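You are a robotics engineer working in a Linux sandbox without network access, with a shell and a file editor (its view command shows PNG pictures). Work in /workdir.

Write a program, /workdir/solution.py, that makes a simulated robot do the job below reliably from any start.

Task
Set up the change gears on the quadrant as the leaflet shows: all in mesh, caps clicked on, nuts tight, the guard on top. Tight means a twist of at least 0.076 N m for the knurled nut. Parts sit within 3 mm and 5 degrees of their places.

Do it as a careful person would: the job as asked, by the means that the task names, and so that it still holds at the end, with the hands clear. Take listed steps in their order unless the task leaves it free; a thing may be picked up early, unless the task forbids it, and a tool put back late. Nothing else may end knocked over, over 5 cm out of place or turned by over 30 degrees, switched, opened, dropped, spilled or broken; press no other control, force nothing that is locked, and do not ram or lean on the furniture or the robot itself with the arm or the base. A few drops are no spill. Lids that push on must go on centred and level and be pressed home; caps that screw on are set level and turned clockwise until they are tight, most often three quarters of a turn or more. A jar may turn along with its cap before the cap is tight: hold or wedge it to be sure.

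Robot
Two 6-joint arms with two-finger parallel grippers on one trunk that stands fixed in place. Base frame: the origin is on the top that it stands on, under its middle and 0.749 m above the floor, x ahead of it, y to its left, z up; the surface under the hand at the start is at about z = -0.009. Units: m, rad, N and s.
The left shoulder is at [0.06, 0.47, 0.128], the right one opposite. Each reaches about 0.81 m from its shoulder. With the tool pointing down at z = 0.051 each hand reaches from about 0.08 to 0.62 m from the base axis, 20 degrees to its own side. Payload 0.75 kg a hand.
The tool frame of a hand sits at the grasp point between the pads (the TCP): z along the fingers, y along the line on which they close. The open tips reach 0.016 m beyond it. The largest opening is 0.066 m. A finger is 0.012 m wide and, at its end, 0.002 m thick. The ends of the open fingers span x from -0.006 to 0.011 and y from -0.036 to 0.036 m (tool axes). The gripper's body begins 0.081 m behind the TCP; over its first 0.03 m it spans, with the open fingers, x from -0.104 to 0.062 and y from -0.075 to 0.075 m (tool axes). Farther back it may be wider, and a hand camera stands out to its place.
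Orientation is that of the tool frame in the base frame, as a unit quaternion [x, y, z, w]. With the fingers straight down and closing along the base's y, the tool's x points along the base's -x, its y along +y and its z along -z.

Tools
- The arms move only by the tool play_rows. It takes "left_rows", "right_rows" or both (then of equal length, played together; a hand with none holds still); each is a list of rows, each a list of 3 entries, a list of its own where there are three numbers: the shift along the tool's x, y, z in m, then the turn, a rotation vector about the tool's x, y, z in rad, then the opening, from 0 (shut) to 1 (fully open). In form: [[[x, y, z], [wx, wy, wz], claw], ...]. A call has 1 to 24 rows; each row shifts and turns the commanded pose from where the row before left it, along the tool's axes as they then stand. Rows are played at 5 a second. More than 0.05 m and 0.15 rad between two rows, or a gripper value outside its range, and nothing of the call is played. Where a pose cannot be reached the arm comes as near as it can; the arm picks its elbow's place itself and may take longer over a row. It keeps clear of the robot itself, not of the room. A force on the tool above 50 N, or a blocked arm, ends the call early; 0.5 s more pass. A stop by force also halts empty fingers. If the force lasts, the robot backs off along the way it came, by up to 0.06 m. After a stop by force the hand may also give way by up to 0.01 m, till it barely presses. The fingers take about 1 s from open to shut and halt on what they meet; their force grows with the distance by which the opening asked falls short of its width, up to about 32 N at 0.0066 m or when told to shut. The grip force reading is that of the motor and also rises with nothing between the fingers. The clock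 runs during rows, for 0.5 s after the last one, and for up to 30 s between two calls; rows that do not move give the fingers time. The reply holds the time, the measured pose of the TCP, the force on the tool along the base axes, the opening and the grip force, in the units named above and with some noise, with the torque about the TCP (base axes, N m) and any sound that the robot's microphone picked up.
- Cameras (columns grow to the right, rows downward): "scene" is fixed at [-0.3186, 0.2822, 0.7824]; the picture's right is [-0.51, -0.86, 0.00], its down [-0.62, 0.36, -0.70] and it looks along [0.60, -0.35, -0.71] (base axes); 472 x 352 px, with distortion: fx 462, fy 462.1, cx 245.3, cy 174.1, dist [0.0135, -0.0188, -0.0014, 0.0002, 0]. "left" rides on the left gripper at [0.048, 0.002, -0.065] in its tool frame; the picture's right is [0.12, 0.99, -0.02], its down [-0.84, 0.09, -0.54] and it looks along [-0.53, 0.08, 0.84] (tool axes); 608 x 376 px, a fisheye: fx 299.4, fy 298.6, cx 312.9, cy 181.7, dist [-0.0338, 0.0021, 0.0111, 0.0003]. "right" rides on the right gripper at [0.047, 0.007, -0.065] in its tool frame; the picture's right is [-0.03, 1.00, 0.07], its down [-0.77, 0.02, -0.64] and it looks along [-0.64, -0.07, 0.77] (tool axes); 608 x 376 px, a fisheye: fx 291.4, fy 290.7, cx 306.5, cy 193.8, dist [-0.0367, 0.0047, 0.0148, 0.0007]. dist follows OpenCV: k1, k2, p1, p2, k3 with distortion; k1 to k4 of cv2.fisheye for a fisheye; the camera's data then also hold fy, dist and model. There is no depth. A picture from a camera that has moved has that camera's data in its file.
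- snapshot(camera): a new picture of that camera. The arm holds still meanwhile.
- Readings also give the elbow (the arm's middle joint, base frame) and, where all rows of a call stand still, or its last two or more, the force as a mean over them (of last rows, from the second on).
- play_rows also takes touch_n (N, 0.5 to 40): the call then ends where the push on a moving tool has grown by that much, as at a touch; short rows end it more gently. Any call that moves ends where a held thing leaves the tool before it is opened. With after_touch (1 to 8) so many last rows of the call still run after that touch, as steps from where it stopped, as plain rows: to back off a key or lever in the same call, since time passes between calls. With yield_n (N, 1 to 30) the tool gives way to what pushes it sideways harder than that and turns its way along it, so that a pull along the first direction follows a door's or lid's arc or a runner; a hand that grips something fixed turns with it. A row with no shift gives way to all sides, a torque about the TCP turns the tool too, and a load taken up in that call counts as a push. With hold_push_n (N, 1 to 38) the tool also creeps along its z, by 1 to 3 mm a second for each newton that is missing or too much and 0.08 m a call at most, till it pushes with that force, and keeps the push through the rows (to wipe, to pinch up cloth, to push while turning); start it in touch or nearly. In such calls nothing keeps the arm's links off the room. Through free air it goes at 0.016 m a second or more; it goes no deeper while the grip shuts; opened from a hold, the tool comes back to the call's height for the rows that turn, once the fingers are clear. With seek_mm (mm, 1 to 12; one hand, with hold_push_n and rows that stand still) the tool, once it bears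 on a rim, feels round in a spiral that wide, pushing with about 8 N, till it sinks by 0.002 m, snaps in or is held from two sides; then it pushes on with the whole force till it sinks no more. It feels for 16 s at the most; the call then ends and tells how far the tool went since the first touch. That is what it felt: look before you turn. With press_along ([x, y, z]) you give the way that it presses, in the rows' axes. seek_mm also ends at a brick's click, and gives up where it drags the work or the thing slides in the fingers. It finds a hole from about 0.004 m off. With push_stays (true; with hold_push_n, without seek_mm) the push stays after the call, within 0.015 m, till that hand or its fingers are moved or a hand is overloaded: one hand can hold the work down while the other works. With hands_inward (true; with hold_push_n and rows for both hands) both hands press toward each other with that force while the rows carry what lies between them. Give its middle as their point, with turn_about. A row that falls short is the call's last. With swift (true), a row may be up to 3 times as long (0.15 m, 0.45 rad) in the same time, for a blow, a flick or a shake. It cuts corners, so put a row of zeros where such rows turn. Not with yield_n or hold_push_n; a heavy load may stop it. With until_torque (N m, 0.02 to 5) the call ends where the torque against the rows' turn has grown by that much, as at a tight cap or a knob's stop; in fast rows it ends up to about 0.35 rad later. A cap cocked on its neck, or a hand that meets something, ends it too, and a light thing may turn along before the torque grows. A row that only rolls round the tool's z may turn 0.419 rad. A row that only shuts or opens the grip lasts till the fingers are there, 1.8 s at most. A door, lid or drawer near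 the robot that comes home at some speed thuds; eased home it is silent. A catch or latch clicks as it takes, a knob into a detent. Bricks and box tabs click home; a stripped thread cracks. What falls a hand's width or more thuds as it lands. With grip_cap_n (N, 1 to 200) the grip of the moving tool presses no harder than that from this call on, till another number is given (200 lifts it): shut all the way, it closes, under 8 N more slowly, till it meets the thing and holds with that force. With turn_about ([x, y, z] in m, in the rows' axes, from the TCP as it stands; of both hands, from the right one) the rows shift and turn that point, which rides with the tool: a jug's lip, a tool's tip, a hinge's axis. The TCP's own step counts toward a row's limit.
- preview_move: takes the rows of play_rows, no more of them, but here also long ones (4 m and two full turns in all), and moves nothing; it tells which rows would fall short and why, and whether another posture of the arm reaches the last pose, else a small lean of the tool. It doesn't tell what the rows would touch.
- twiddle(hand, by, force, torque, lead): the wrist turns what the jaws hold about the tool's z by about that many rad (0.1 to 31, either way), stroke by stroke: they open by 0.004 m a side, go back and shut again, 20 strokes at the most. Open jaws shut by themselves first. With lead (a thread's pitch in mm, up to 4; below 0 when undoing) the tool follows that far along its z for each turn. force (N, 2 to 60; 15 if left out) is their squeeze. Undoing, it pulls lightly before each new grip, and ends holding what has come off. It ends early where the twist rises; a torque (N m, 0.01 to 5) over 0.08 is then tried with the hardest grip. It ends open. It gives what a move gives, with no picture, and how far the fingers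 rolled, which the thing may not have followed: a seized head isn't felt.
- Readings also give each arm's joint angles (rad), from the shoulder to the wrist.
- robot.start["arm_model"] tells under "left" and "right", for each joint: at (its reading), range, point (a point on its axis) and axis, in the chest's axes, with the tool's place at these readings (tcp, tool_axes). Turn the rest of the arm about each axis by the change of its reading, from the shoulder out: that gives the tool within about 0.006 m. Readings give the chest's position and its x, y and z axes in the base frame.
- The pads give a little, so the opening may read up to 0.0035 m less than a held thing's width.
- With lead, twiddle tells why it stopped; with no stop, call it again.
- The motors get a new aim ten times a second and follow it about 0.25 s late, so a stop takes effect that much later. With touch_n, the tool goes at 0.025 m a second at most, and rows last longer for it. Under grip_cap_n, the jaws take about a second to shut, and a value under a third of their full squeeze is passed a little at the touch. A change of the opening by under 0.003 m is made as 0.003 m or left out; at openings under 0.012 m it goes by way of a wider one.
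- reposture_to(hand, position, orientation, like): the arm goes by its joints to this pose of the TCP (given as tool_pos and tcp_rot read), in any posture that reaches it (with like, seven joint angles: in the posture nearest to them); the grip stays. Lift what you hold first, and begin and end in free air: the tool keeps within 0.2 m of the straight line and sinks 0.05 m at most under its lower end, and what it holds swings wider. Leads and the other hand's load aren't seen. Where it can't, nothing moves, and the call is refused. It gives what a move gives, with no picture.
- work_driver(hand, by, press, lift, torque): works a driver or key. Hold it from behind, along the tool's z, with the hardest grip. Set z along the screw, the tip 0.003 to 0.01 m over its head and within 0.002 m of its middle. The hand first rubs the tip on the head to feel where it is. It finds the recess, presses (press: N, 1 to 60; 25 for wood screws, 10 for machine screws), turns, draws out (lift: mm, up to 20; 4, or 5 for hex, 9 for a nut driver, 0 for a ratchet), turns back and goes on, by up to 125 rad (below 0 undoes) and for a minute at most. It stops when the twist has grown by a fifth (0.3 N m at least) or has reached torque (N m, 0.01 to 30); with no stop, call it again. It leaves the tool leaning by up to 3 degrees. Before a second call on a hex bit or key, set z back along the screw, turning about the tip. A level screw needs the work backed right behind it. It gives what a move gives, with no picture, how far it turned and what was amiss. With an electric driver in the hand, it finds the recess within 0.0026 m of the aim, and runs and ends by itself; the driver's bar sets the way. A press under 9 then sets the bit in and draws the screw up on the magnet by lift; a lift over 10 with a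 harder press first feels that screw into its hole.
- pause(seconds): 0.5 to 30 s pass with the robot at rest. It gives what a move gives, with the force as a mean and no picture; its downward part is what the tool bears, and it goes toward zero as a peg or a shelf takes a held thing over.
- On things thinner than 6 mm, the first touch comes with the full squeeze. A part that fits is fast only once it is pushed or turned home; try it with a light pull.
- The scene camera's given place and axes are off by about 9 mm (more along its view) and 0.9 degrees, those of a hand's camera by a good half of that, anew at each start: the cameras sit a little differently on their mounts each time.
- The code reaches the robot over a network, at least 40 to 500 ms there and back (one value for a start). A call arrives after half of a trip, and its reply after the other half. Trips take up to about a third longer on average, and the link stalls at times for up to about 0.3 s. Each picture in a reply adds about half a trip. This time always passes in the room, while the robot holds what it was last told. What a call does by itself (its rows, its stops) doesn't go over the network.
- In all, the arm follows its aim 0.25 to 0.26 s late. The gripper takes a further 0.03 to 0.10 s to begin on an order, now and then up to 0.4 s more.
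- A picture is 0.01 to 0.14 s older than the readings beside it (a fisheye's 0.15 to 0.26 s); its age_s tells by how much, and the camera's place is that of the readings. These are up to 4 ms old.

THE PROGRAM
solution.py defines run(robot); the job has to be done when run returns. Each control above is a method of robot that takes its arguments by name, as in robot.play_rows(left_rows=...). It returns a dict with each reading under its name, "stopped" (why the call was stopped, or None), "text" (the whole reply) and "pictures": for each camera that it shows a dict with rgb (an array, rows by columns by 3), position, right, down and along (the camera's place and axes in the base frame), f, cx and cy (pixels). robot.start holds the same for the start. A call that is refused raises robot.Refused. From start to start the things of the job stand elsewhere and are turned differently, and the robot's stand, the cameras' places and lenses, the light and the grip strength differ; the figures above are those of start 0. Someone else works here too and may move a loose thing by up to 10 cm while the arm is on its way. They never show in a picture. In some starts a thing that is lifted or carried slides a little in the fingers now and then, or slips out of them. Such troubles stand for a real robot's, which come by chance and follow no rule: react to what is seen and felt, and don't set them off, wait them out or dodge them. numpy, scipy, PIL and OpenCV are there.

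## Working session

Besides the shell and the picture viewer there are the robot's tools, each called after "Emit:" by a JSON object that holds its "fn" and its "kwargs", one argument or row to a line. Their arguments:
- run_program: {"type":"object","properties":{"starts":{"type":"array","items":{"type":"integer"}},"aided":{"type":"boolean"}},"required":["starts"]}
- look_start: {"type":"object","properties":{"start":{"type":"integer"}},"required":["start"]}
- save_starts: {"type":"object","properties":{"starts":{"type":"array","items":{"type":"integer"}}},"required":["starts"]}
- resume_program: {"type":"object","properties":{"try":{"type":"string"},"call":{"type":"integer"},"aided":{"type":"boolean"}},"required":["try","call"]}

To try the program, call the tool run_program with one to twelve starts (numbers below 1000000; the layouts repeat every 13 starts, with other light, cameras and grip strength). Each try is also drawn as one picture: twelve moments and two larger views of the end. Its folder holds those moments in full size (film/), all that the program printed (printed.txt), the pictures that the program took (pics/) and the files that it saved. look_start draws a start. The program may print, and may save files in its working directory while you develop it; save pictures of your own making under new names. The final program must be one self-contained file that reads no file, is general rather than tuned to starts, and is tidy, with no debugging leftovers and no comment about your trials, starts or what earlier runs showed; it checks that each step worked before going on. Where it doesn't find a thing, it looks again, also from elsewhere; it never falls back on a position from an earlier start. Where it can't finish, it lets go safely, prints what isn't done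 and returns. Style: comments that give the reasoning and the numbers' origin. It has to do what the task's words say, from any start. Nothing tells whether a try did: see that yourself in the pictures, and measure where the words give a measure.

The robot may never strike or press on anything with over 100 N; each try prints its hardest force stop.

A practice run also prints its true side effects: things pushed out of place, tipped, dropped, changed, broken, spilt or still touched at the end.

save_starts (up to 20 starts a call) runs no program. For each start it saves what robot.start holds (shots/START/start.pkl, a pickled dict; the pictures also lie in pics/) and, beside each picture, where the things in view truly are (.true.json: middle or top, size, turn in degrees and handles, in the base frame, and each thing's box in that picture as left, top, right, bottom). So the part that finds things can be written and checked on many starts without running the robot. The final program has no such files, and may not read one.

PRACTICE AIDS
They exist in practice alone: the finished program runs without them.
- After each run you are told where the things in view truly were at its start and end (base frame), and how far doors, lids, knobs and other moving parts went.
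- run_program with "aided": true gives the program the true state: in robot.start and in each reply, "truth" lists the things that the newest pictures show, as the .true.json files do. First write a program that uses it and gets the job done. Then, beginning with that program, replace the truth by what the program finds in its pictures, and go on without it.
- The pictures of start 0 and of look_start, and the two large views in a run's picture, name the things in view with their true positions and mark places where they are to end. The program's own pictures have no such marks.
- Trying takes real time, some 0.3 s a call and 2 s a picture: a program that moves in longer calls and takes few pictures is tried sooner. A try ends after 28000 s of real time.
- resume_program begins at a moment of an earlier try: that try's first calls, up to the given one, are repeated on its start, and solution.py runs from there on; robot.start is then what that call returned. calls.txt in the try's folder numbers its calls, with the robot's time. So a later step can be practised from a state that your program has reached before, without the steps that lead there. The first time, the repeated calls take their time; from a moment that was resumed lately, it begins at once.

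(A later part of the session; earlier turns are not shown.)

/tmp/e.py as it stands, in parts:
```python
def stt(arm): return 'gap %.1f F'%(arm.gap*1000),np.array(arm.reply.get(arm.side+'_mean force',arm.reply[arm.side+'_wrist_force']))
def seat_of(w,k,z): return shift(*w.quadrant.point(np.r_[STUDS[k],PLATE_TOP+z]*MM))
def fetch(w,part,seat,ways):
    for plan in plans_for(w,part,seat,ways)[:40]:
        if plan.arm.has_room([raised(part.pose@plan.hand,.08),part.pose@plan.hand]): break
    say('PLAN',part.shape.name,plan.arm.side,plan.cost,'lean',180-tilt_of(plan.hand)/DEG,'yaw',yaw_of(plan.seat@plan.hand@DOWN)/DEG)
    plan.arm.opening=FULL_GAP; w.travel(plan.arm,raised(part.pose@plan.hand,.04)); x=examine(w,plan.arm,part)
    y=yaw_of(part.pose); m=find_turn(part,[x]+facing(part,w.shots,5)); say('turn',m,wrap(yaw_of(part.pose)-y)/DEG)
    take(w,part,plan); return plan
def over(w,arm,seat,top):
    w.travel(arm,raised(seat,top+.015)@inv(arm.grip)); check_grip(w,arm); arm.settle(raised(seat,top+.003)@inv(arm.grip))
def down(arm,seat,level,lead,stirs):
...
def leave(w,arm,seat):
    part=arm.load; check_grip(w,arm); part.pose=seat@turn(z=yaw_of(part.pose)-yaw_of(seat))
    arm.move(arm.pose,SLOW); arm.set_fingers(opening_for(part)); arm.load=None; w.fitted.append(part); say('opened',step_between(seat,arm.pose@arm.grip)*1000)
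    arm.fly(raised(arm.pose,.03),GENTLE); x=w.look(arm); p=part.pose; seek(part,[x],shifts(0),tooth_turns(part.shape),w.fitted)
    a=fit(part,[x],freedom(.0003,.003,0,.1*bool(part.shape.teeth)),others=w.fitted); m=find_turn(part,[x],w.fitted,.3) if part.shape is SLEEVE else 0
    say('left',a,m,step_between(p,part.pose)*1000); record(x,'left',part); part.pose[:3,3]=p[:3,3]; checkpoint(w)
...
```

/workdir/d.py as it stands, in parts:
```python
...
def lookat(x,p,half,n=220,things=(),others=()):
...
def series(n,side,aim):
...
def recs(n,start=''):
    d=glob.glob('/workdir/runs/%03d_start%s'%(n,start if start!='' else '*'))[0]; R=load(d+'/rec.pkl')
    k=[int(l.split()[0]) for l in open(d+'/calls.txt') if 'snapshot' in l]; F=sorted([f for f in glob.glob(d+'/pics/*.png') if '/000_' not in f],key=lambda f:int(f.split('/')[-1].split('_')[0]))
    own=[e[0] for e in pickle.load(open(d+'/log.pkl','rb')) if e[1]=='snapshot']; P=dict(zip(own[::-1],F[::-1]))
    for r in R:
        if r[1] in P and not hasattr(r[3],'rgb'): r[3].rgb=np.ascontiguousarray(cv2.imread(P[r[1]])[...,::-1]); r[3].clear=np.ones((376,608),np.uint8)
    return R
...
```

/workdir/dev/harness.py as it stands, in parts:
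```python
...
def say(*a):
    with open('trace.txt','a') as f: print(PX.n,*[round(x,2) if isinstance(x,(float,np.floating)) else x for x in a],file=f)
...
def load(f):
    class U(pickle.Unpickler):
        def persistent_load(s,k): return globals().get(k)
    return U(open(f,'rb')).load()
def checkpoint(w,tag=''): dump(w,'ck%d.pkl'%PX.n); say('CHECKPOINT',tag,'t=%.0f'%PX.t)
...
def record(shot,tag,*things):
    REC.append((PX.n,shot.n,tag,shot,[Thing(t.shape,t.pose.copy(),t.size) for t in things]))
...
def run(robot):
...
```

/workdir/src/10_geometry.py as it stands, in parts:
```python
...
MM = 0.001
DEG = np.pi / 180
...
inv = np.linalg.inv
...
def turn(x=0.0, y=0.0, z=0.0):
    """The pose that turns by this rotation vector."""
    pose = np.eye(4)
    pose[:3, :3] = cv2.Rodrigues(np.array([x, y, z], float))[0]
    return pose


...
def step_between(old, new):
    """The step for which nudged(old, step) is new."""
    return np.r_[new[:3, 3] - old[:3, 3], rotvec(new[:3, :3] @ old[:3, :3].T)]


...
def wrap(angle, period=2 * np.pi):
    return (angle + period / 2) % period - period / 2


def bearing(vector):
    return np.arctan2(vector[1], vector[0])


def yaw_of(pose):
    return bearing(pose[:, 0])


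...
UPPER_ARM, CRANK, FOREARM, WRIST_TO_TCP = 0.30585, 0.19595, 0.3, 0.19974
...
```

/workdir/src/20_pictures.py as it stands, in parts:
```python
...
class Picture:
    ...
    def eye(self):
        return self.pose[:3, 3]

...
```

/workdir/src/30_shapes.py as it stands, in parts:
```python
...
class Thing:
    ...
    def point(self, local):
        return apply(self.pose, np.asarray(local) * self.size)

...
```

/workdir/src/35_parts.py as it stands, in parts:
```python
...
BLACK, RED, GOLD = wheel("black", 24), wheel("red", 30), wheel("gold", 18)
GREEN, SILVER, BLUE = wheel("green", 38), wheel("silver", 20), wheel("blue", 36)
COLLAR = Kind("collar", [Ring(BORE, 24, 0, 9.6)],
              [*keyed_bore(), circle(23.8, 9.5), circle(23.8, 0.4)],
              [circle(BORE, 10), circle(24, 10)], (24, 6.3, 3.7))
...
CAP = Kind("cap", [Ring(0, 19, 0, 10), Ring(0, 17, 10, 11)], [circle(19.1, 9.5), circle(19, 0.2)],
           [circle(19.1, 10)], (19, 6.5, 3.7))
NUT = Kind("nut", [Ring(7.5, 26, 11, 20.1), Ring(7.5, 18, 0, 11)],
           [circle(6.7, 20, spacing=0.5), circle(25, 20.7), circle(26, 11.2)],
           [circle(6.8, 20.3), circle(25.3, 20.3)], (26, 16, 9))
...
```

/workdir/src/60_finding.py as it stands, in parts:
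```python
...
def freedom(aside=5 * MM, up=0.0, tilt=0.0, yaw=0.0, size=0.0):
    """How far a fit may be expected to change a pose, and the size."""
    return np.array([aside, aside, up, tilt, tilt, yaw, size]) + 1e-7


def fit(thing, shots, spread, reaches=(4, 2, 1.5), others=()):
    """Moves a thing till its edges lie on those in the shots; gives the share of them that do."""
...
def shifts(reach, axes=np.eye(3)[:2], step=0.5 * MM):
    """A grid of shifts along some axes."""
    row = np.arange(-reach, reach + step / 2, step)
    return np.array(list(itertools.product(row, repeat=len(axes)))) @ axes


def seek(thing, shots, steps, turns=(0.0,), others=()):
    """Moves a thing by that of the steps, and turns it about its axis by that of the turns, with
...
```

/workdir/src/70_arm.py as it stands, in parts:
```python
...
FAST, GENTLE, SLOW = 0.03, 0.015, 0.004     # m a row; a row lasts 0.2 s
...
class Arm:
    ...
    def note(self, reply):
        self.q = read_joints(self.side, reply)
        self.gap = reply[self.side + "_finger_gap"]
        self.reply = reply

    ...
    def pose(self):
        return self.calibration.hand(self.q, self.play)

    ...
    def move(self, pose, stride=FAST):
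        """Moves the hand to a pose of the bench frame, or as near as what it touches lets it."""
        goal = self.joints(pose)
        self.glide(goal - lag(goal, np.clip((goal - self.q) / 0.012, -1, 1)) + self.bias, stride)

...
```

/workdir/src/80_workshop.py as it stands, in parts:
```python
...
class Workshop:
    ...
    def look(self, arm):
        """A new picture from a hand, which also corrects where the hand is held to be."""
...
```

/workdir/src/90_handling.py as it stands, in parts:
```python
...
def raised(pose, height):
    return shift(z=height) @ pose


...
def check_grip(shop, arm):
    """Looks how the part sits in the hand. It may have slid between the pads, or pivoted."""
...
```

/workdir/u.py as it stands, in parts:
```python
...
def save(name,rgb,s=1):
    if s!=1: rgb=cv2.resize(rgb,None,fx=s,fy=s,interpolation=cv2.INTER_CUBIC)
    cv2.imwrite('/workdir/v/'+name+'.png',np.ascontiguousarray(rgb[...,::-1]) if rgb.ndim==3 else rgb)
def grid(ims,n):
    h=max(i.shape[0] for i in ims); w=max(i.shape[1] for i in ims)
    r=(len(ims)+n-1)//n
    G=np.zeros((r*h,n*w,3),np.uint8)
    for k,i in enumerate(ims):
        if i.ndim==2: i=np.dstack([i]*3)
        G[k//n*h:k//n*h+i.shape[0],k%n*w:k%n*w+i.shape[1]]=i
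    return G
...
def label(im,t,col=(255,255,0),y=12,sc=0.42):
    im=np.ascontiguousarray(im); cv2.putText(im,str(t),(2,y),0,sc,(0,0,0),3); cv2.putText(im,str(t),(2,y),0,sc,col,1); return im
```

Emit:
{"fn": "resume_program", "kwargs": {
  "try": "008_start2",
  "call": 138
}}

```text
start 2: the program ran to its end; ended at 210 s after 17 calls; force stops 0; side effects: train sleeve3 is still touched; picture: runs/012_start2/film.png
truly, at the start (base frame, m): black change wheel middle [0.071, -0.326, 0.003], turned -129.0 degrees; red change wheel middle [0.321, 0.058, 0.003], turned 14.0 degrees; gold change wheel middle [0.134, -0.174, 0.003], turned 159.0 degrees; green change wheel middle [0.146, 0.197, 0.003], turned -137.0 degrees; silver change wheel middle [0.36, 0.154, 0.003], turned -8.0 degrees; blue change wheel middle [0.156, 0.063, 0.003], turned 175.0 degrees; keyed sleeve middle [0.352, -0.39, 0.01], turned -90.0 degrees; keyed sleeve middle [0.168, -0.111, 0.01], turned 18.0 degrees; keyed sleeve middle [0.287, -0.177, 0.01], turned 153.0 degrees; keyed sleeve middle [0.247, -0.212, 0.01], turned 177.0 degrees; spacing collar middle [0.236, 0.176, 0.003], turned -100.0 degrees; spacing collar middle [0.178, -0.234, 0.003], turned -103.0 degrees; gear guard middle [0.383, -0.113, 0.012], turned -101.0 degrees; knurled nut middle [0.264, -0.339, 0.009], turned 170.0 degrees; retaining cap middle [0.413, 0.221, 0.004], turned 120.0 degrees; knurled nut middle [0.328, -0.017, 0.009], turned -94.0 degrees
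truly, at the end (base frame, m): black change wheel middle [0.071, -0.326, 0.003], turned -129.0 degrees; red change wheel middle [0.321, 0.058, 0.003], turned 14.0 degrees; gold change wheel middle [0.134, -0.174, 0.003], turned 159.0 degrees; green change wheel middle [0.146, 0.197, 0.003], turned -137.0 degrees; silver change wheel middle [0.36, 0.154, 0.003], turned -8.0 degrees; blue change wheel middle [0.156, 0.063, 0.003], turned 175.0 degrees; keyed sleeve middle [0.352, -0.39, 0.01], turned -90.0 degrees; keyed sleeve middle [0.168, -0.111, 0.01], turned 18.0 degrees; keyed sleeve middle [0.287, -0.177, 0.01], turned 153.0 degrees; keyed sleeve middle [0.247, -0.212, 0.041], turned 177.0 degrees; spacing collar middle [0.236, 0.176, 0.003], turned -100.0 degrees; spacing collar middle [0.178, -0.234, 0.003], turned -103.0 degrees; gear guard middle [0.383, -0.113, 0.012], turned -101.0 degrees; knurled nut middle [0.264, -0.339, 0.009], turned 170.0 degrees; retaining cap middle [0.413, 0.221, 0.004], turned 120.0 degrees; knurled nut middle [0.328, -0.017, 0.009], turned -94.0 degrees
, in seek
    best_turn, best_step = np.unravel_index(scores.argmax(), scores.shape)
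                                            ~~~~~~~~~~~~~^^
ValueError: attempt to get argmax of an empty sequence

calls 155 real 37 cpu 17
```

```bash
cd /workdir && ./tr 12 | grep -v -e examine -e ' open '
```

```text
139 PLAN sleeve right 1.43 lean 0.0 yaw 75.0
142 turn 0.26 -4.0
147 settle 2 [0.73 -0.21 -0.59 0.49 -1.88 0.03]
151 settle 3 [-0.26 0.32 0.24 4.48 -2.73 1.92]
153 shut 13.48 12.2
155 [k]-PLATE_TOP)*MM*w.size
 File "solution.py", line 1593, in fetch
 take(w,part,plan); return plan
 ~~~~^^^^^^^^^^^^^
 File "solution.py", line 1515, in take
 check_grip(shop, arm)
 ~~~~~~~~~~^^^^^^^^^^^
 File "solution.py", line 1527, in check_grip
 seek(part, [shot], shifts(7 * MM, pads[:3, [0, 2]].T), tooth_turns(part.shape)[1::2], shop.fitted)
 ~~~~^^^^^^^^^^^^^^^^^^^^^^^^^^^^^^^^^^^^^^^^^^^^^^^^^^^^^^^^^^^^^^^^^^^^^^^^^^^^^^^^^^^^^^^^^^^^^^
 File "solution.py", line 906, in seek
 best_turn, best_step = np.unravel_index(scores.argmax(), scores.shape)
 ~~~~~~~~~~~~~^^
ValueError: attempt to get argmax of an empty sequence

155 CHECKPOINT t=209
```

```bash
cd /workdir && sed -i 's/tooth_turns(part.shape)\[1::2\], shop.fitted/tooth_turns(part.shape), shop.fitted/' src/90_* && ./mk /tmp/e.py 008 138 && cat > /tmp/a.py <<'E'
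exec(open('d.py').read())
w=load('runs/012_start2/ck155.pkl'); R=recs(11); x=R[-1][3]; arm=w.arms[1]; arm.load.pose=R[-1][4][0].pose; arm.q=x.q; arm.play=x.play; arm.grip=inv(arm.pose)@arm.load.pose
w.look=lambda a:x; record=lambda *a:0; say=print; t=time.time(); check_grip(w,arm); print(time.time()-t)
E
python /tmp/a.py
```

```text
held [0.44 0.34 0.35 0.39 0.4  0.42 0.38 0.27] [ 0.07 -0.03 -0.29  0.68 -6.12  0.12]
0.07802891731262207
```

Emit:
{"fn": "resume_program", "kwargs": {
  "try": "008_start2",
  "call": 138
}}

```text
start 2: the program ran to its end; ended at 380 s after 120 calls; force stops 0; side effects: the hand isn't clear of train sleeve0; picture: runs/013_start2/film.png
truly, at the start (base frame, m): black change wheel middle [0.071, -0.326, 0.003], turned -129.0 degrees; red change wheel middle [0.321, 0.058, 0.003], turned 14.0 degrees; gold change wheel middle [0.134, -0.174, 0.003], turned 159.0 degrees; green change wheel middle [0.146, 0.197, 0.003], turned -137.0 degrees; silver change wheel middle [0.36, 0.154, 0.003], turned -8.0 degrees; blue change wheel middle [0.156, 0.063, 0.003], turned 175.0 degrees; keyed sleeve middle [0.352, -0.39, 0.01], turned -90.0 degrees; keyed sleeve middle [0.168, -0.111, 0.01], turned 18.0 degrees; keyed sleeve middle [0.287, -0.177, 0.01], turned 153.0 degrees; keyed sleeve middle [0.247, -0.212, 0.01], turned 177.0 degrees; spacing collar middle [0.236, 0.176, 0.003], turned -100.0 degrees; spacing collar middle [0.178, -0.234, 0.003], turned -103.0 degrees; gear guard middle [0.383, -0.113, 0.012], turned -101.0 degrees; knurled nut middle [0.264, -0.339, 0.009], turned 170.0 degrees; retaining cap middle [0.413, 0.221, 0.004], turned 120.0 degrees; knurled nut middle [0.328, -0.017, 0.009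], turned -94.0 degrees
truly, at the end (base frame, m): black change wheel middle [0.071, -0.326, 0.003], turned -129.0 degrees; red change wheel middle [0.321, 0.058, 0.003], turned 14.0 degrees; gold change wheel middle [0.134, -0.174, 0.003], turned 159.0 degrees; green change wheel middle [0.146, 0.197, 0.003], turned -137.0 degrees; silver change wheel middle [0.36, 0.154, 0.003], turned -8.0 degrees; blue change wheel middle [0.156, 0.063, 0.003], turned 175.0 degrees; keyed sleeve middle [0.237, -0.114, 0.024], turned -105.0 degrees; keyed sleeve middle [0.222, -0.076, 0.024], turned -102.0 degrees; keyed sleeve middle [0.241, -0.039, 0.024], turned -134.0 degrees; keyed sleeve middle [0.227, -0.002, 0.024], turned -119.0 degrees; spacing collar middle [0.236, 0.176, 0.003], turned -100.0 degrees; spacing collar middle [0.178, -0.234, 0.003], turned -103.0 degrees; gear guard middle [0.383, -0.2, 0.012], turned -101.0 degrees; knurled nut middle [0.264, -0.339, 0.009], turned 170.0 degrees; retaining cap middle [0.413, 0.221, 0.004], turned 120.0 degrees; knurled nut middle [0.328, -0.017, 0.009], turned -94.0 degrees
calls 258 real 171 cpu 24
```

```bash
cd /workdir && ./tr 13 | grep -v -e examine -e ' open '
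```

```text
139 PLAN sleeve right 1.43 lean 0.0 yaw 75.0
142 turn 0.38 -9.0
147 settle 2 [0.32 -0.52 -0.42 0.02 0.06 -1.26]
152 settle 4 [-0.09 0.9 1.12 1.67 -0.89 4.17]
154 shut 13.48 12.2
156 held [0.48 0.36 0.41 0.47 0.42 0.45 0.4 0.35] [-0.16 0.08 -0.05 -6.71 0.94 -0.]
160 held [0.5 0.38 0.36 0.43 0.46 0.42 0.42 0.31] [-0.61 0.33 0.4 -12.32 6.18 0.02]
161 settle 0 [-0.36 0.17 1.26 -4. -1.68 3.98]
162 down 27.06 [-0.41 0.58 22.5 0.6 -2.1 -1.46] gap 12.2 F [0.7 0. 4.6]
163 down 1.0 [-0.06 1.15 -0.51 3.39 -2.68 2.8] gap 12.2 F [1.4 3.6 10.1]
164 held [0.55 0.37 0.38 0.43 0.48 0.44 0.35 0.39] [-0.61 -0.36 0.35 10.36 -6.67 0.04]
166 opened [0.63 1.35 -0.78 6.24 -13.29 3.22]
168 left 0.58 0.31 [-0.02 0.4 0.17 -0. 0. 34.91]
168 CHECKPOINT t=230
169 PLAN sleeve right 1.96 lean 0.0 yaw 65.0
173 turn 0.38 8.0
178 settle 2 [-0.57 0.04 -1.11 -2.6 2.23 1.41]
180 settle 1 [0.64 -0.1 0.24 3.82 -2.54 0.04]
182 shut 13.48 12.2
184 held [0.44 0.32 0.35 0.39 0.39 0.41 0.35 0.41] [-0.41 0.01 0.59 7.95 -5.89 0.11]
187 held [0.55 0.42 0.42 0.47 0.49 0.45 0.34 0.33] [-0.19 -0.03 0.68 0.64 4.61 0.03]
194 settle 6 [0.79 0.83 -0.07 5.16 -1.13 -1.31]
195 down 28.03 [0.39 0.24 22.61 4.93 1.03 -3.47] gap 12.2 F [-0.6 -1.8 4.1]
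196 down 1.0 [0.31 0.87 -0.81 3.49 2.23 -5.93] gap 12.2 F [2.6 6.9 11.9]
197 held [0.55 0.33 0.42 0.36 0.35 0.45 0.39 0.26] [-0.17 -0.04 0.38 1.25 5.91 0.04]
199 opened [0.75 1.02 -1.37 -2.43 4.04 -7.71]
201 left 0.55 0.4 [0.35 0.36 -0.13 0. 0. -34.91]
201 CHECKPOINT t=281
202 PLAN sleeve right 1.93 lean 0.0 yaw 65.0
206 turn 0.04 -176.0
211 settle 0 [-0.09 1.15 -1.49 1.88 0.54 3.28]
212 settle 0 [0.48 -0.11 0.46 1.61 2.71 -1.73]
214 shut 13.48 12.2
216 held [0.46 0.37 0.42 0.42 0.4 0.43 0.38 0.31] [0.02 -0.15 -0.14 8.35 -3.78 -0.04]
219 held [0.45 0.36 0.41 0.47 0.46 0.42 0.32 0.34] [-0.83 0.06 -1.16 -3.64 -74.51 0.3]
226 settle 6 [-0.41 -0.49 -0.36 -2.88 -0.32 -1.02]
227 down 28.03 [0.44 0.95 21.86 1.8 0.34 1.6] gap 12.2 F [1.4 2.1 3.]
228 down 1.0 [0.18 0.62 0.56 0.76 0.73 -2.9] gap 12.2 F [0.1 3.1 12.2]
229 held [0.48 0.27 0.27 0.42 0.38 0.34 0.35 0.33] [-0.42 0.07 0.67 -4.69 4.99 -0.36]
231 opened [0.3 0.43 0.3 -4.1 7.83 -1.99]
233 left 0.61 0.33 [0.33 0.17 0.16 -0. 0. -69.81]
233 CHECKPOINT t=339
234 PLAN sleeve right 0.65 lean 0.0 yaw 65.0
238 turn 0.27 -2.0
241 settle 0 [-0.68 -0.73 0.01 1.91 1.28 -0.1]
242 settle 0 [0.03 0.25 -1.14 -1.84 -3.12 1.65]
244 shut 13.48 12.5
246 held [0.4 0.31 0.39 0.43 0.37 0.37 0.33 0.32] [-1.2 -0.01 -0.86 -1.82 -75.59 0.16]
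249 held [0.54 0.32 0.36 0.4 0.47 0.47 0.44 0.33] [0.12 -0.02 -0.4 -0.3 -3.87 -0.04]
251 settle 1 [-0.27 0.26 0.01 1.74 -0.32 6.16]
252 down 27.06 [0.18 0.53 21.24 2.58 -3.54 2.06] gap 12.5 F [1.1 2. 3.8]
253 down 1.0 [0.05 0.01 0.85 -1.64 -2.08 -1.37] gap 12.2 F [-0.5 -1.9 12.7]
254 held [0.48 0.35 0.31 0.42 0.39 0.41 0.38 0.41] [-0.44 0.01 0.44 -4.32 -0.16 -0.34]
256 opened [0.2 0.46 0.45 2.46 0.8 -0.89]
258 left 0.55 0.34 [0.22 0.04 0.95 0. -0. 87.27]
258 CHECKPOINT t=379
```

```bash
cd /workdir && cat > /tmp/a.py <<'E'
exec(open('d.py').read())
R=recs(13)
for r in R:
    if r[2]=='left': print(yaw_of(r[4][0].pose)/DEG)
S=[r for r in R if r[1] in (142,156,160,168,206,233)]
save('a',grid([label(lookat(x,T[0].point([0,0,.012]),.017,310,T if d else (),T),'%d %s'%(k,tag)) for d in (0,1) for _,k,tag,x,T in S],6))
E
python /tmp/a.py
```

```text
-117.86608695163042
-132.30227604167942
-104.24445401741228
-105.02150416237612
```

View /workdir/v/a.png

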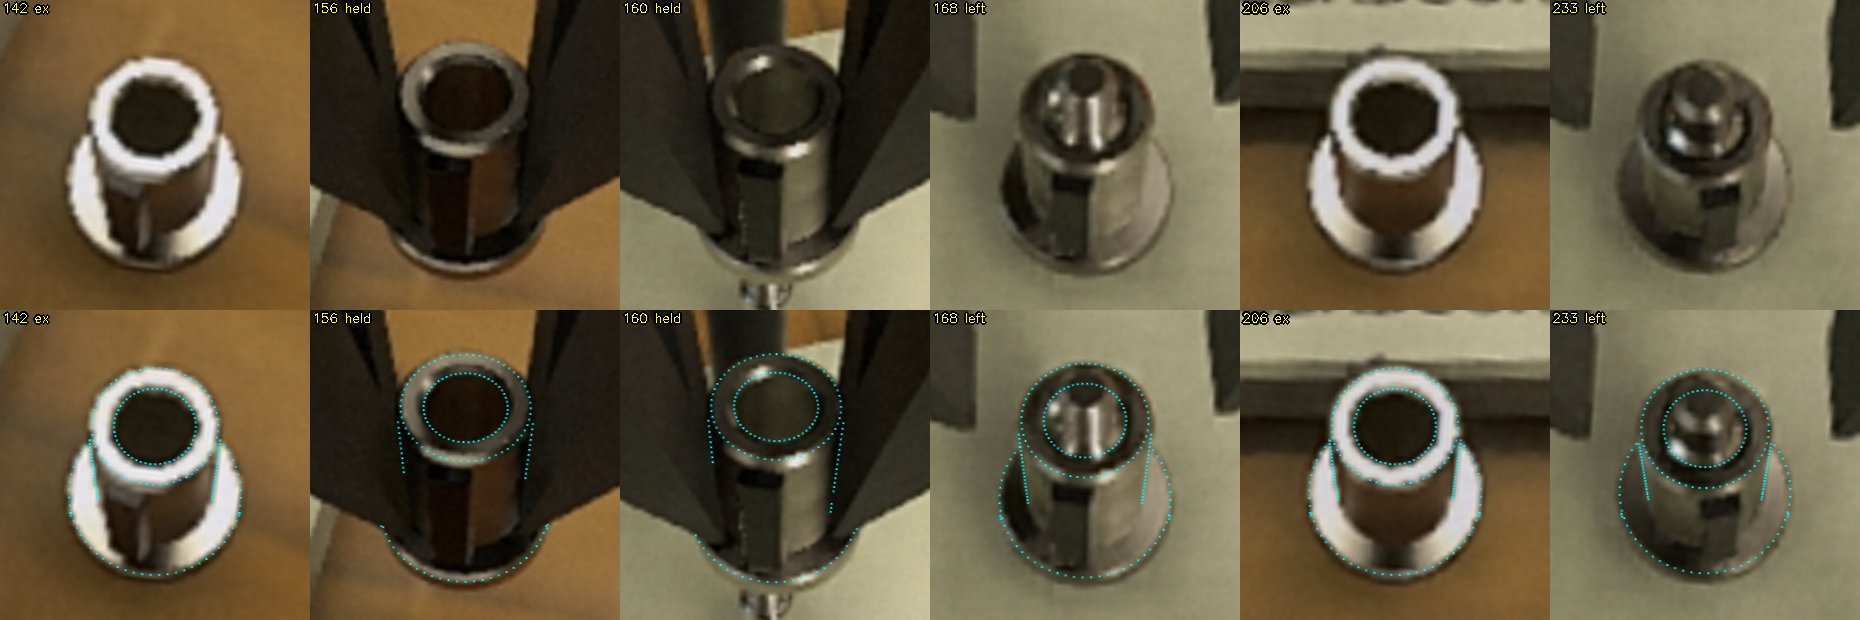

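```bash
cd /workdir && cat >> /tmp/lib.py <<'E'
def mesh_turn(kind,pose,mate):
    toward=bearing(mate.pose[:2,3]-pose[:2,3])
    return wrap(kind.teeth*(toward-yaw_of(pose))+mate.shape.teeth*(toward+np.pi-yaw_of(mate.pose))-np.pi)/kind.teeth
E
cat /tmp/lib.py > /tmp/e.py; cat >> /tmp/e.py <<'E'
def main(robot,w):
    global W; W=w
    for kind,k,z,mate in [(BLACK,0,3,None),(RED,1,3,BLACK),(GOLD,2,3,None),(GREEN,3,3,GOLD),(SILVER,1,13,None),(BLUE,2,13,SILVER),(COLLAR,0,13,None),(COLLAR,3,13,None)][len(w.fitted)-4:]:
        part=[p for p in w.loose if p.shape is kind][0]; seat=seat_of(w,k,z)@turn(z=yaw_of(w.fitted[k].pose)); h=lambda v:(v-z)*MM*w.size
        plan=fetch(w,part,seat,1); arm=plan.arm
        over(w,arm,seat,h(25))
        assert down(arm,seat,h(19),.004,[(2,5),(3,8),(2,12),(3,16)])
        if mate and z==3:
            t=mesh_turn(kind,seat,[p for p in w.fitted if p.shape is mate][0]); say('mesh',t/DEG); seat=seat@turn(z=t)
            arm.move(raised(seat,h(18))@inv(arm.grip),SLOW)
        assert down(arm,seat,.0015,.0045,[(1,3),(1,6),(2,9)])
        leave(w,arm,seat)
E
./mk /tmp/e.py 013 258
```

```text
(no output)
```

Emit:
{"fn": "resume_program", "kwargs": {
  "try": "013_start2",
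  "call": 258
}}

```text
start 2: the program ran to its end; ended at 794 s after 268 calls; force stops 0; side effects: none; picture: runs/014_start2/film.png
truly, at the start (base frame, m): black change wheel middle [0.071, -0.326, 0.003], turned -129.0 degrees; red change wheel middle [0.321, 0.058, 0.003], turned 14.0 degrees; gold change wheel middle [0.134, -0.174, 0.003], turned 159.0 degrees; green change wheel middle [0.146, 0.197, 0.003], turned -137.0 degrees; silver change wheel middle [0.36, 0.154, 0.003], turned -8.0 degrees; blue change wheel middle [0.156, 0.063, 0.003], turned 175.0 degrees; keyed sleeve middle [0.352, -0.39, 0.01], turned -90.0 degrees; keyed sleeve middle [0.168, -0.111, 0.01], turned 18.0 degrees; keyed sleeve middle [0.287, -0.177, 0.01], turned 153.0 degrees; keyed sleeve middle [0.247, -0.212, 0.01], turned 177.0 degrees; spacing collar middle [0.236, 0.176, 0.003], turned -100.0 degrees; spacing collar middle [0.178, -0.234, 0.003], turned -103.0 degrees; gear guard middle [0.383, -0.113, 0.012], turned -101.0 degrees; knurled nut middle [0.264, -0.339, 0.009], turned 170.0 degrees; retaining cap middle [0.413, 0.221, 0.004], turned 120.0 degrees; knurled nut middle [0.328, -0.017, 0.009], turned -94.0 degrees
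truly, at the end (base frame, m): black change wheel middle [0.227, -0.002, 0.021], turned -118.0 degrees; red change wheel middle [0.241, -0.039, 0.021], turned -131.0 degrees; green change wheel middle [0.237, -0.113, 0.021], turned -104.0 degrees; silver change wheel middle [0.241, -0.039, 0.03], turned -132.0 degrees; blue change wheel middle [0.222, -0.076, 0.03], turned -104.0 degrees; keyed sleeve middle [0.237, -0.114, 0.024], turned -104.0 degrees; keyed sleeve middle [0.222, -0.075, 0.024], turned -105.0 degrees; keyed sleeve middle [0.241, -0.039, 0.024], turned -131.0 degrees; keyed sleeve middle [0.227, -0.002, 0.024], turned -120.0 degrees; spacing collar middle [0.227, -0.002, 0.03], turned -119.0 degrees; spacing collar middle [0.237, -0.113, 0.03], turned -107.0 degrees; gear guard middle [0.383, -0.2, 0.012], turned -101.0 degrees; knurled nut middle [0.264, -0.339, 0.009], turned 170.0 degrees; retaining cap middle [0.413, 0.221, 0.004], turned 120.0 degrees; knurled nut middle [0.328, -0.017, 0.009], turned -94.0 degrees; retaining cap middle [0.141, -0.351, 0.004], turned -65.0 degrees
calls 526 real 370 cpu 21
```

```bash
cd /workdir && ./tr 14 | grep -v -e ' open ' | sed -E 's/held \[([0-9.]+) [^]]*\]/held \1/'
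```

```text
259 PLAN black wheel right 1.58 lean 12.0 yaw 84.63
263 examine black wheel 0.54 0.13
263 turn 0.61 0.0
265 examine black wheel 0.54 0.13
266 settle 0 [-0.12 0.37 -0.35 3.21 0.88 -1.71]
267 settle 0 [-0.39 -0.92 0.9 -2.47 1.85 -0.24]
268 examine black wheel 0.46 0.21
269 shut 37.82 36.5
271 held 0.63 [-0.34 -0.04 0.06 2.25 0.22 5.11]
275 held 0.7 [-0.03 0.02 0.03 -1.34 1.15 0.02]
282 settle 6 [0.11 -0.85 -1.09 -4.01 0.78 2.64]
283 down 15.52 [-0.11 -0.49 8.15 -5.11 -1.59 0.42] gap 36.5 F [-1. -3. 1.4]
284 down 1.5 [0.02 -0.46 0.91 -0.37 -2.32 1.74] gap 36.5 F [2.3 8.2 14.4]
285 held 0.63 [0.02 0.01 0.01 -0.4 0.09 0.08]
287 opened [0.37 -0.84 0.88 -1.28 -5.23 2.58]
289 left 0.71 0 [0.04 -0.43 0.48 0. 0. 2.4]
289 CHECKPOINT t=429
290 ! preview_move left hand would fall short: row 6 (row 6: the arm would meet the other arm; short by 0.035
291 ! preview_move left hand would fall short: row 6 (row 6: the arm would meet the other arm; short by 0.037
292 ! preview_move left hand would fall short: row 6 (row 6: the arm would meet the other arm; short by 0.037
293 ! preview_move left hand would fall short: row 6 (row 6: the arm would meet the other arm; short by 0.039
294 ! preview_move left hand would fall short: row 5, 6 (row 5: the arm would meet the other arm; short by 0.
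295 ! preview_move left hand would fall short: row 5, 6 (row 5: the arm would meet the other arm; short by 0.
296 ! preview_move left hand would fall short: row 5, 6 (row 5: the arm would meet the other arm; short by 0.
297 ! preview_move left hand would fall short: row 5, 6 (row 5: the arm would meet the other arm; short by 0.
298 PLAN red wheel left 3.18 lean 12.0 yaw -108.3
304 examine red wheel 0.75 0.1
304 turn 0.48 0.0
306 examine red wheel 0.71 0.13
309 settle 2 [-0.83 0.22 -1.84 2.43 4.61 1.92]
316 settle 6 [0.67 0.77 0.04 1.08 1.47 -0.51]
317 examine red wheel 0.69 0.13
318 shut 46.55 45.4
320 held 0.66 [-0.2 0. 0.29 -6.03 1.76 -5.82]
325 held 0.75 [0.07 -0.01 -0.07 10.37 0.04 6.36]
332 settle 6 [0.46 -1.03 2.01 -4.23 -1.23 2.03]
333 down 15.52 [-0.44 0.84 9.35 -0.04 -0.86 -1.02] gap 45.4 F [2.7 -9. 1.9]
333 mesh 0.64
335 down 1.5 [-0.24 -0.43 1.01 -2.07 -4.85 6.18] gap 45.4 F [2.7 -10.8 11.]
336 held 0.71 [-0.09 -0.02 0.05 7.25 3.08 4.25]
338 opened [-0.19 -1.05 0.54 4.88 1.57 3.74]
340 left 0.72 0 [0.08 -0.15 0.84 0. 0. 6.7]
340 CHECKPOINT t=502
341 ! preview_move right hand would fall short: row 5 (row 5: the arm would meet the other arm; short by 0.02
342 ! preview_move right hand would fall short: row 5 (row 5: the arm would meet the other arm; short by 0.01
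343 ! preview_move right hand would fall short: row 5 (row 5: the arm would meet the other arm; short by 0.02
344 ! preview_move right hand would fall short: row 5 (row 5: the arm would meet the other arm; short by 0.03
345 ! preview_move right hand would fall short: row 5 (row 5: the arm would meet the other arm; short by 0.02
346 ! preview_move right hand would fall short: row 5 (row 5: the arm would meet the other arm; short by 0.01
347 PLAN gold wheel right 2.33 lean 12.0 yaw 95.76
353 examine gold wheel 0.8 0.09
353 turn 0.77 0.0
355 examine gold wheel 0.73 0.12
356 settle 0 [-0.1 -0.03 0.23 3.04 -2.89 -2.93]
357 settle 0 [-0.31 -0.71 -0.69 -5.17 -0.93 -1.67]
358 examine gold wheel 0.67 0.14
359 shut 29.09 27.5
361 held 0.68 [-0.48 -0.07 0.59 1. 4.59 0.41]
365 held 0.57 [-0.13 -0.09 0.23 -1.14 -4.72 -12.95]
371 settle 5 [-0.42 -0.14 1.03 0.86 -1.14 0.32]
372 down 15.52 [0.49 0.65 15.48 10.62 -6.71 3.03] gap 27.5 F [0. 0.3 3.8]
373 down 1.5 [-0.77 0.99 0.41 6.34 -2.6 3.22] gap 27.5 F [-0.5 1. 3.9]
374 held 0.61 [0.13 0.03 -0.06 11.4 -3.21 9.23]
376 opened [-0.75 0.83 0.14 12.41 -9.78 -0.25]
378 left 0.6 0 [-0.3 -0.03 0.69 0. 0. -2.33]
378 CHECKPOINT t=560
379 PLAN green wheel left 2.5 lean 12.0 yaw -67.13
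384 examine green wheel 0.77 0.11
384 turn 0.76 0.0
386 examine green wheel 0.76 0.17
387 settle 0 [0.8 0.34 0.11 -2.33 -0.81 3.79]
388 settle 0 [0.51 -0.25 -0.64 -2.13 0.42 -2.8]
389 examine green wheel 0.74 0.26
390 shut 58.18 57.6
392 held 0.71 [0.11 0.01 -0.21 -3.16 7.09 -2.98]
396 held 0.75 [-0.16 -0.02 0.18 1.81 -0.12 -0.06]
399 settle 2 [0.1 -0.2 -0.86 -2.73 0.81 6.12]
400 down 15.52 [0.11 -0.1 14.45 -3.07 -0.23 2.89] gap 57.6 F [0.6 -1.5 2.2]
400 mesh 1.15
402 down 1.5 [0.45 -0.78 0.7 -1.76 1.66 3.14] gap 57.6 F [-3.9 13.7 8.7]
403 held 0.78 [0.06 0.01 -0.03 -0.83 3.41 0.62]
405 opened [0.31 -2.39 4.74 -2.73 2.32 2.48]
407 left 0.81 0 [-0.12 0.3 0.64 -0. 0. -0.22]
407 CHECKPOINT t=611
408 PLAN silver wheel left 1.64 lean 0.0 yaw -123.3
412 examine silver wheel 0.84 0.14
412 turn 0.69 0.0
414 examine silver wheel 0.72 0.15
418 settle 3 [-0.19 0.78 -1.03 0.33 2.38 -3.59]
420 settle 1 [0.08 -0.32 1.13 -0.29 -2.48 -1.16]
421 examine silver wheel 0.64 0.3
422 shut 32.0 30.4
424 held 0.62 [-0.57 -0.02 0.82 5.67 -1.01 6.21]
428 held 0.6 [0.19 -0.02 -0.25 -4.42 8.79 -1.23]
431 settle 2 [-0.34 0.29 0.49 -0.46 0.36 0.15]
432 down 5.82 [-0.28 -0.05 3.1 -1.07 1.16 -1.49] gap 30.4 F [-1.1 0.4 1.8]
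433 down 1.5 [-0.29 -1.17 0.2 -2.52 0.94 -1.82] gap 30.4 F [0.2 -0.8 4.6]
434 held 0.64 [0.29 0.03 -0.32 -0.45 -11.87 -4.25]
436 opened [-0.24 -0.72 0.64 -9.33 5.61 -0.48]
438 left 0.47 0 [0.17 -0.08 1.21 -0. 0. 22.19]
438 CHECKPOINT t=661
439 ! preview_move right hand would fall short: row 5, 6, 7 (row 5: the arm would meet the other arm; short b
440 ! preview_move right hand would fall short: row 5, 6, 7 (row 5: the arm would meet the other arm; short b
441 ! preview_move right hand would fall short: row 5, 6, 7 (row 5: the arm would meet the other arm; short b
442 PLAN blue wheel left 1.64 lean 0.0 yaw -89.24
446 examine blue wheel 0.81 0.18
446 turn 0.66 0.0
448 examine blue wheel 0.78 0.22
449 settle 0 [-0.3 0.94 -1.13 4.66 1.12 2.51]
450 settle 0 [0.18 -0.19 1.18 -3.59 -0.9 3.01]
451 examine blue wheel 0.73 0.23
452 shut 55.27 54.7
454 held 0.75 [-0.02 0.01 -0.13 7.24 0.37 3.2]
458 held 0.69 [-0.15 -0.02 0.22 -1.54 1.82 0.53]
463 settle 4 [-0.28 0.06 -1.16 -1.68 -0.24 -0.51]
464 down 5.82 [0.05 -0.17 0.77 -4.6 -1.94 -0.06] gap 54.7 F [5.2 -18.9 2.6]
465 down 1.5 [0.04 -0.25 0.73 -6.94 -2.49 -0.03] gap 54.7 F [0.3 -2.2 2.8]
466 held 0.68 [0.01 0.03 -0.01 -3.43 -2.36 -1.9]
468 opened [0.08 -0.34 0.55 -10.18 -5.41 2.97]
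470 left 0.73 0 [0.01 -0.41 0.73 0. 0. -0.19]
470 CHECKPOINT t=706
471 PLAN collar left 1.3 lean 0.0 yaw -72.87
474 examine collar 0.61 0.12
474 turn 0.67 -1.0
476 examine collar 0.52 0.12
478 settle 1 [-0.43 0.1 -1.54 6.53 -1.34 0.56]
479 settle 0 [0.06 -0.99 0.98 0.67 -4.12 -1.]
480 examine collar 0.56 0.13
481 shut 23.27 21.8
483 held 0.52 [-0.35 -0.02 -0.39 -8.21 1.44 -0.04]
487 held 0.49 [0.01 -0.02 -0.02 0.08 -8.92 0.12]
488 settle 0 [-0.47 0.11 0.14 2.85 -2.32 -0.49]
489 down 5.82 [-0.14 -0.04 1.06 4.79 -3.87 2.38] gap 21.8 F [0.6 -0.4 3.6]
490 down 1.5 [-0.3 -0.63 0.45 1.62 -3.31 -5.43] gap 21.8 F [0.3 -0.4 3.9]
491 held 0.52 [0.06 -0.09 -0.39 -24.45 13.08 -0.29]
493 opened [0.2 -0.5 1.19 21.11 -26.72 -5.7]
495 left 0.58 0 [-0.04 -0.28 1.18 -0. -0. -0.]
495 CHECKPOINT t=742
496 PLAN collar right 1.39 lean 0.0 yaw 89.98
502 examine collar 0.75 0.07
502 turn 0.75 0.0
504 examine collar 0.68 0.09
509 settle 4 [-1.08 -0.01 0.47 -0.3 0.53 2.89]
510 settle 0 [0.48 0.74 0.16 -2.71 1.59 1.3]
511 examine collar 0.61 0.09
512 shut 23.27 21.8
514 held 0.55 [-0.23 -0.06 0.16 8.26 -7.83 0.01]
518 held 0.63 [0.13 0.02 -0.14 -7.97 -1.62 -0.07]
519 settle 0 [0.02 -0.21 -0.41 3.49 -4.53 -2.08]
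520 down 5.82 [0.33 0.37 0.76 0.43 1.13 -0.64] gap 21.8 F [0. 1.3 3.4]
521 down 1.5 [0.23 0.67 0.83 1.22 0.7 -4.35] gap 21.8 F [-0.7 -2.1 7.2]
522 held 0.63 [0.13 -0.04 -0.43 6.57 -2.95 0.04]
524 opened [0.22 0.2 1.25 3.88 -5.34 -3.49]
526 left 0.7 0 [0.19 -0.13 2.13 0. 0. 0.]
526 CHECKPOINT t=793
```

```bash
cd /workdir && cat > /tmp/a.py <<'E'
exec(open('d.py').read())
w=load('runs/013_start2/ck258.pkl')
for a in w.arms:
    k,t,A,Q,T=series(14,a.side,a.aim)
    lever=UPPER_ARM*np.sin(Q[:,1]+CRANK)+FOREARM*np.sin(Q[:,1]+Q[:,2]); l2=FOREARM*np.sin(Q[:,1]+Q[:,2]); l3=.2*np.sin(Q[:,[1,2,4]].sum(1))
    for j in range(6):
        X=np.c_[T[:,j],np.ones(len(k)),lever,l2,l3]; y=(A-Q)[:,j]; c=np.linalg.lstsq(X,y,rcond=None)[0]
        X2=np.c_[y,X[:,1:]]; c2=np.linalg.lstsq(X2,T[:,j],rcond=None)[0]
        print(a.side,j,'K %.0f %.0f'%(1/c[0],c2[0]),c[1:]*1000,'sd y %.1f res %.1f mrad; T mean %.2f sd %.2f'%(y.std()*1000,(X@c-y).std()*1000,T[:,j].mean(),T[:,j].std()))
E
python /tmp/a.py
```

```text
left 0 K 621 27 [ -7.08  -3.28  27.86 -25.95] sd y 2.7 res 2.5 mrad; T mean -0.01 sd 0.33
left 1 K 380 49 [  28.34    8.94 -161.19  -25.7 ] sd y 12.5 res 11.1 mrad; T mean -0.04 sd 1.66
left 2 K 441 60 [ -0.04 -18.27   0.71 116.94] sd y 12.6 res 11.2 mrad; T mean 0.24 sd 2.02
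left 3 K 152 14 [ 15.14   9.91 -61.78  40.24] sd y 2.8 res 2.4 mrad; T mean -0.02 sd 0.12
left 4 K -1710 -25 [ -4.79  11.24  -7.56 -94.17] sd y 7.6 res 7.2 mrad; T mean 0.13 sd 1.55
left 5 K 333 0 [-28.56 -17.14 130.55 -14.78] sd y 4.3 res 3.8 mrad; T mean 0.00 sd 0.03
right 0 K 2151 7 [  4.95  -5.53 -13.55  15.98] sd y 2.3 res 2.0 mrad; T mean 0.01 sd 0.26
right 1 K 249 92 [  0.1  -23.89 -23.39 -34.18] sd y 9.7 res 7.1 mrad; T mean 0.02 sd 1.40
right 2 K 584 139 [  16.05   29.01 -122.73  -97.11] sd y 6.7 res 4.9 mrad; T mean 0.27 sd 1.63
right 3 K 128 18 [ 6.3  -6.25 -6.7  29.29] sd y 3.0 res 2.5 mrad; T mean -0.00 sd 0.13
right 4 K 3182 15 [  3.41 -19.29  18.71  22.97] sd y 4.9 res 4.4 mrad; T mean 0.08 sd 1.04
right 5 K -275 -0 [-6.13 -4.71 23.71 -9.12] sd y 3.6 res 3.6 mrad; T mean 0.01 sd 0.04
```

```bash
cd /workdir && sed -i 's/^def fetch(w,part,seat,ways):/def fetch(w,part,seat,ways):\n    P=plans_for(w,part,seat,ways)\n    if P[0].arm is not w.busy: w.park()/; s/for plan in plans_for(w,part,seat,ways)\[:40\]/for plan in P[:40]/' /tmp/lib.py && cat /tmp/lib.py > /tmp/e.py; cat >> /tmp/e.py <<'E'
def main(robot,w):
    global W; W=w
    for k in (1,2):
        part=[p for p in w.loose if p.shape is CAP][0]; seat=seat_of(w,k,24)
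        plan=fetch(w,part,seat,0); arm=plan.arm; seat=plan.seat
        over(w,arm,seat,.008)
        err=lambda:step_between(seat,arm.pose@arm.grip)*1000
        if k==1:
          for z in (3,-1,-4,-7,-10,-13,-16):
            arm.move(raised(seat,z*MM)@inv(arm.grip),SLOW); say('press',z,err(),*stt(arm))
            if 'click' in arm.reply['text']: say(arm.reply.keys()); break
        else:
          arm.move(raised(seat,2*MM)@inv(arm.grip),SLOW); say('touch',err(),*stt(arm))
          for f in (8,16,24,32):
            arm.run([arm.aim]*8,hold_push_n=f); say('push',f,err(),*stt(arm))
            if 'click' in arm.reply['text']: break
          arm.run([arm.aim]*3); say('still',err(),*stt(arm))
        leave(w,arm,seat); say('bias',arm.bias*1000,(arm.aim-arm.q)*1000)
    part=[p for p in w.loose if p.shape is NUT][0]; seat=seat_of(w,0,24)
    plan=fetch(w,part,seat,0); arm=plan.arm; seat=plan.seat
    over(w,arm,seat,.007); w.seat=seat; checkpoint(w)
    for z in (3,-1):
        arm.move(raised(seat,z*MM)@inv(arm.grip),SLOW); say('press',z,err(),*stt(arm))
    check_grip(w,arm); say(err(),arm.q)
    for i in range(3):
        arm.note(robot.twiddle(hand=arm.side,by=6.0,force=15,torque=.12,lead=1.25)); say('tw',err(),*stt(arm),arm.q,PX.t); say(arm.reply['text'][-300:])
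        arm.load=None; x=w.look(arm); part.pose=seat; seek(part,[x],shifts(.008,np.eye(3)[2:])); a=fit(part,[x],freedom(.0003,.003,.02)); say('nut',a,step_between(seat,part.pose)*1000); record(x,'nut',part)
E
./mk /tmp/e.py 014 526
```

```text
(no output)
```

Emit:
{"fn": "resume_program", "kwargs": {
  "try": "014_start2",
  "call": 526
}}

```text
start 2: the program ran to its end; ended at 920 s after 75 calls; force stops 0; side effects: the hand isn't clear of train nut1; picture: runs/015_start2/film.png
truly, at the start (base frame, m): black change wheel middle [0.071, -0.326, 0.003], turned -129.0 degrees; red change wheel middle [0.321, 0.058, 0.003], turned 14.0 degrees; gold change wheel middle [0.134, -0.174, 0.003], turned 159.0 degrees; green change wheel middle [0.146, 0.197, 0.003], turned -137.0 degrees; silver change wheel middle [0.36, 0.154, 0.003], turned -8.0 degrees; blue change wheel middle [0.156, 0.063, 0.003], turned 175.0 degrees; keyed sleeve middle [0.352, -0.39, 0.01], turned -90.0 degrees; keyed sleeve middle [0.168, -0.111, 0.01], turned 18.0 degrees; keyed sleeve middle [0.287, -0.177, 0.01], turned 153.0 degrees; keyed sleeve middle [0.247, -0.212, 0.01], turned 177.0 degrees; spacing collar middle [0.236, 0.176, 0.003], turned -100.0 degrees; spacing collar middle [0.178, -0.234, 0.003], turned -103.0 degrees; gear guard middle [0.383, -0.113, 0.012], turned -101.0 degrees; knurled nut middle [0.264, -0.339, 0.009], turned 170.0 degrees; retaining cap middle [0.413, 0.221, 0.004], turned 120.0 degrees; knurled nut middle [0.328, -0.017, 0.009], turned -94.0 degrees
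truly, at the end (base frame, m): black change wheel middle [0.227, -0.002, 0.021], turned -118.0 degrees; red change wheel middle [0.241, -0.039, 0.021], turned -131.0 degrees; green change wheel middle [0.237, -0.114, 0.021], turned -103.0 degrees; silver change wheel middle [0.241, -0.039, 0.03], turned -129.0 degrees; blue change wheel middle [0.222, -0.076, 0.03], turned -106.0 degrees; keyed sleeve middle [0.237, -0.114, 0.024], turned -101.0 degrees; keyed sleeve middle [0.227, -0.002, 0.024], turned -119.0 degrees; spacing collar middle [0.227, -0.002, 0.03], turned -118.0 degrees; spacing collar middle [0.237, -0.114, 0.03], turned -99.0 degrees; gear guard middle [0.383, -0.2, 0.012], turned -101.0 degrees; knurled nut middle [0.264, -0.339, 0.009], turned 170.0 degrees; retaining cap middle [0.241, -0.039, 0.041], turned 75.0 degrees; knurled nut middle [0.328, -0.017, 0.009], turned -94.0 degrees; retaining cap middle [0.222, -0.075, 0.041], turned -85.0 degrees; calculator middle [0.559, 0.458, 0.008], turned -94.0 degrees; leaflet middle [0.594, -0.2, 0.127], turned -93.0 degrees
^^^^^^^
  File "solution.py", line 1230, in settle
    raise Trouble(f"the {self.side} hand stays {norm(miss[:3]) / MM:.0f} mm off its aim")
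<run_path>.Trouble: the right hand stays 11 mm off its aim

calls 601 real 150 cpu 6
```

```bash
cd /workdir && ./tr 15 | grep -v -e ' open ' -e '^left_' -e '^right_' -e '^chest' | sed -E 's/held \[([0-9.]+) [^]]*\]/held \1/'
```

```text
529 PLAN cap left 1.01 lean 0.0 yaw -75.0
532 examine cap 0.8 0.13
532 turn inf 0.0
534 examine cap 0.8 0.18
535 settle 0 [-0.91 0.65 -1.13 0.68 0.05 0.39]
536 settle 0 [0.69 -0.06 0.82 0.77 2.8 -1.88]
537 examine cap 0.66 0.31
538 shut 18.42 17.3
540 held 0.33 [-0.28 -0.23 0.08 -2.31 4.41 -0.01]
543 held 0.48 [-0.39 0.21 -0.47 8.96 -34.28 0.05]
548 settle 4 [-0.03 0.39 -1.31 3.81 -0.32 -1.87]
549 press 3 [-0.06 -0.15 3.4 -1.26 -5.82 -4.02] gap 17.3 F [-4.6 13.3 3.6]
550 press -1 [0.24 -0.56 3.45 -3.3 -2.81 -3.91] gap 17.3 F [-2.3 7.9 6.2]
551 press -4 [0.11 -0.47 3.19 -9.56 -5.76 -2.44] gap 17.3 F [2.4 -6.3 16.]
552 press -7 [0.32 -0.48 3.2 -9.2 -7.65 -2.95] gap 17.3 F [-3.5 10.6 17.7]
553 press -10 [0.38 -0.63 3.12 -10.04 -7.94 -2.96] gap 17.3 F [-6.1 19.3 18.7]
554 ! play_rows heard: snap
554 press -13 [0.2 -0.46 2.01 -10.28 -7.53 -1.42] gap 17.3 F [-2.3 5.4 25.]
555 press -16 [0.35 -0.79 1.34 -13.29 -9.31 2.84] gap 17.3 F [-0.7 4. 27.8]
556 held 0.63 [0.7 -0.02 0.36 4.87 12.52 0.21]
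558 opened [0.63 -0.67 -0.18 -5.79 -2.44 4.27]
560 left 0.75 0 [0.16 -0.19 0.39 0. -0. 0.]
560 CHECKPOINT t=848
560 bias [1.5 0.26 5.23 -1.48 -3.55 -1.53] [1.25 -40.06 -2.55 -0.12 -5.43 -2.57]
564 PLAN cap right 5.63 lean 12.0 yaw 65.0
567 examine cap 0.76 0.11
567 turn inf 0.0
569 examine cap 0.79 0.16
570 settle 0 [-0.2 -0.35 -0.22 2.72 -0.91 -2.81]
571 settle 0 [-0.65 0.46 0.27 2.56 1.87 4.39]
572 examine cap 0.76 0.19
573 shut 18.42 17.3
575 held 0.71 [-0.21 -0.09 0.31 8.12 -1.41 1.7]
579 held 0.64 [0.01 -0.01 -0.01 7.22 3.19 1.59]
581 settle 1 [0.01 -0.45 0.19 1.79 -1.87 -0.81]
582 touch [0.24 -0.15 3.59 7.18 -2.81 -0.07] gap 17.3 F [1.8 3.3 3.]
583 push 8 [0.33 0.36 1.51 15.02 -6.43 -0.55] gap 17.3 F [1.14 3.17 10.97]
584 push 16 [0.23 0.66 1.33 22.97 -10.13 0.15] gap 17.3 F [1.35 3.66 17.26]
585 ! play_rows heard: snap
585 push 24 [0.32 0.69 -0.18 33.25 -14.67 -2.98] gap 17.3 F [0.57 2.55 24.94]
586 push 32 [0.33 1.26 -2.36 45.41 -18.88 -3.51] gap 17.3 F [0.81 2.89 34.06]
587 still [0.44 1.37 -2.51 46.42 -19.21 -4.19] gap 17.3 F [0.64 2.38 35.04]
588 held 0.5 [1.71 -0.03 -3.13 5.37 63.98 0.72]
590 opened [-2.38 2.16 0.24 33.46 -16.13 -8.85]
592 left 0.76 0 [0.14 0.1 0.51 -0. -0. 0.]
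592 CHECKPOINT t=906
592 bias [1.62 -12.29 -33. 4.1 40. 2.71] [4.01 -46.54 -80.05 3.75 97.56 6.1]
593 PLAN nut right 0.04 lean 0.0 yaw 85.0
597 examine nut 0.6 0.09
597 turn inf 0.0
599 examine nut 0.47 0.12
601 Traceback (most recent call last):
 File "solution.py", line 1578, in run
 main(PX,w)
 ~~~~^^^^^^
 File "solution.py", line 1636, in main
 plan=fetch(w,part,seat,0); arm=plan.arm; seat=plan.seat
 File "solution.py", line 1595, in fetch
 take(w,part,plan); return plan
 ~~~~^^^^^^^^^^^^^
 File "solution.py", line 1504, in take
 arm.settle(raised(part.pose @ plan.hand, clear), 1.2 * MM, 3 * MM)
 ~~~~~~~~~~^^^^^^^^^^^^^^^^^^^^^^^^^^^^^^^^^^^^^^^^^^^^^^^^^^^^^^^^
 File "solution.py", line 1230, in settle
 raise Trouble(f"the {self.side} hand stays {norm(miss[:3]) / MM:.0f} mm off its aim")
<run_path>.Trouble: the right hand stays 11 mm off its aim

601 CHECKPOINT t=920
```

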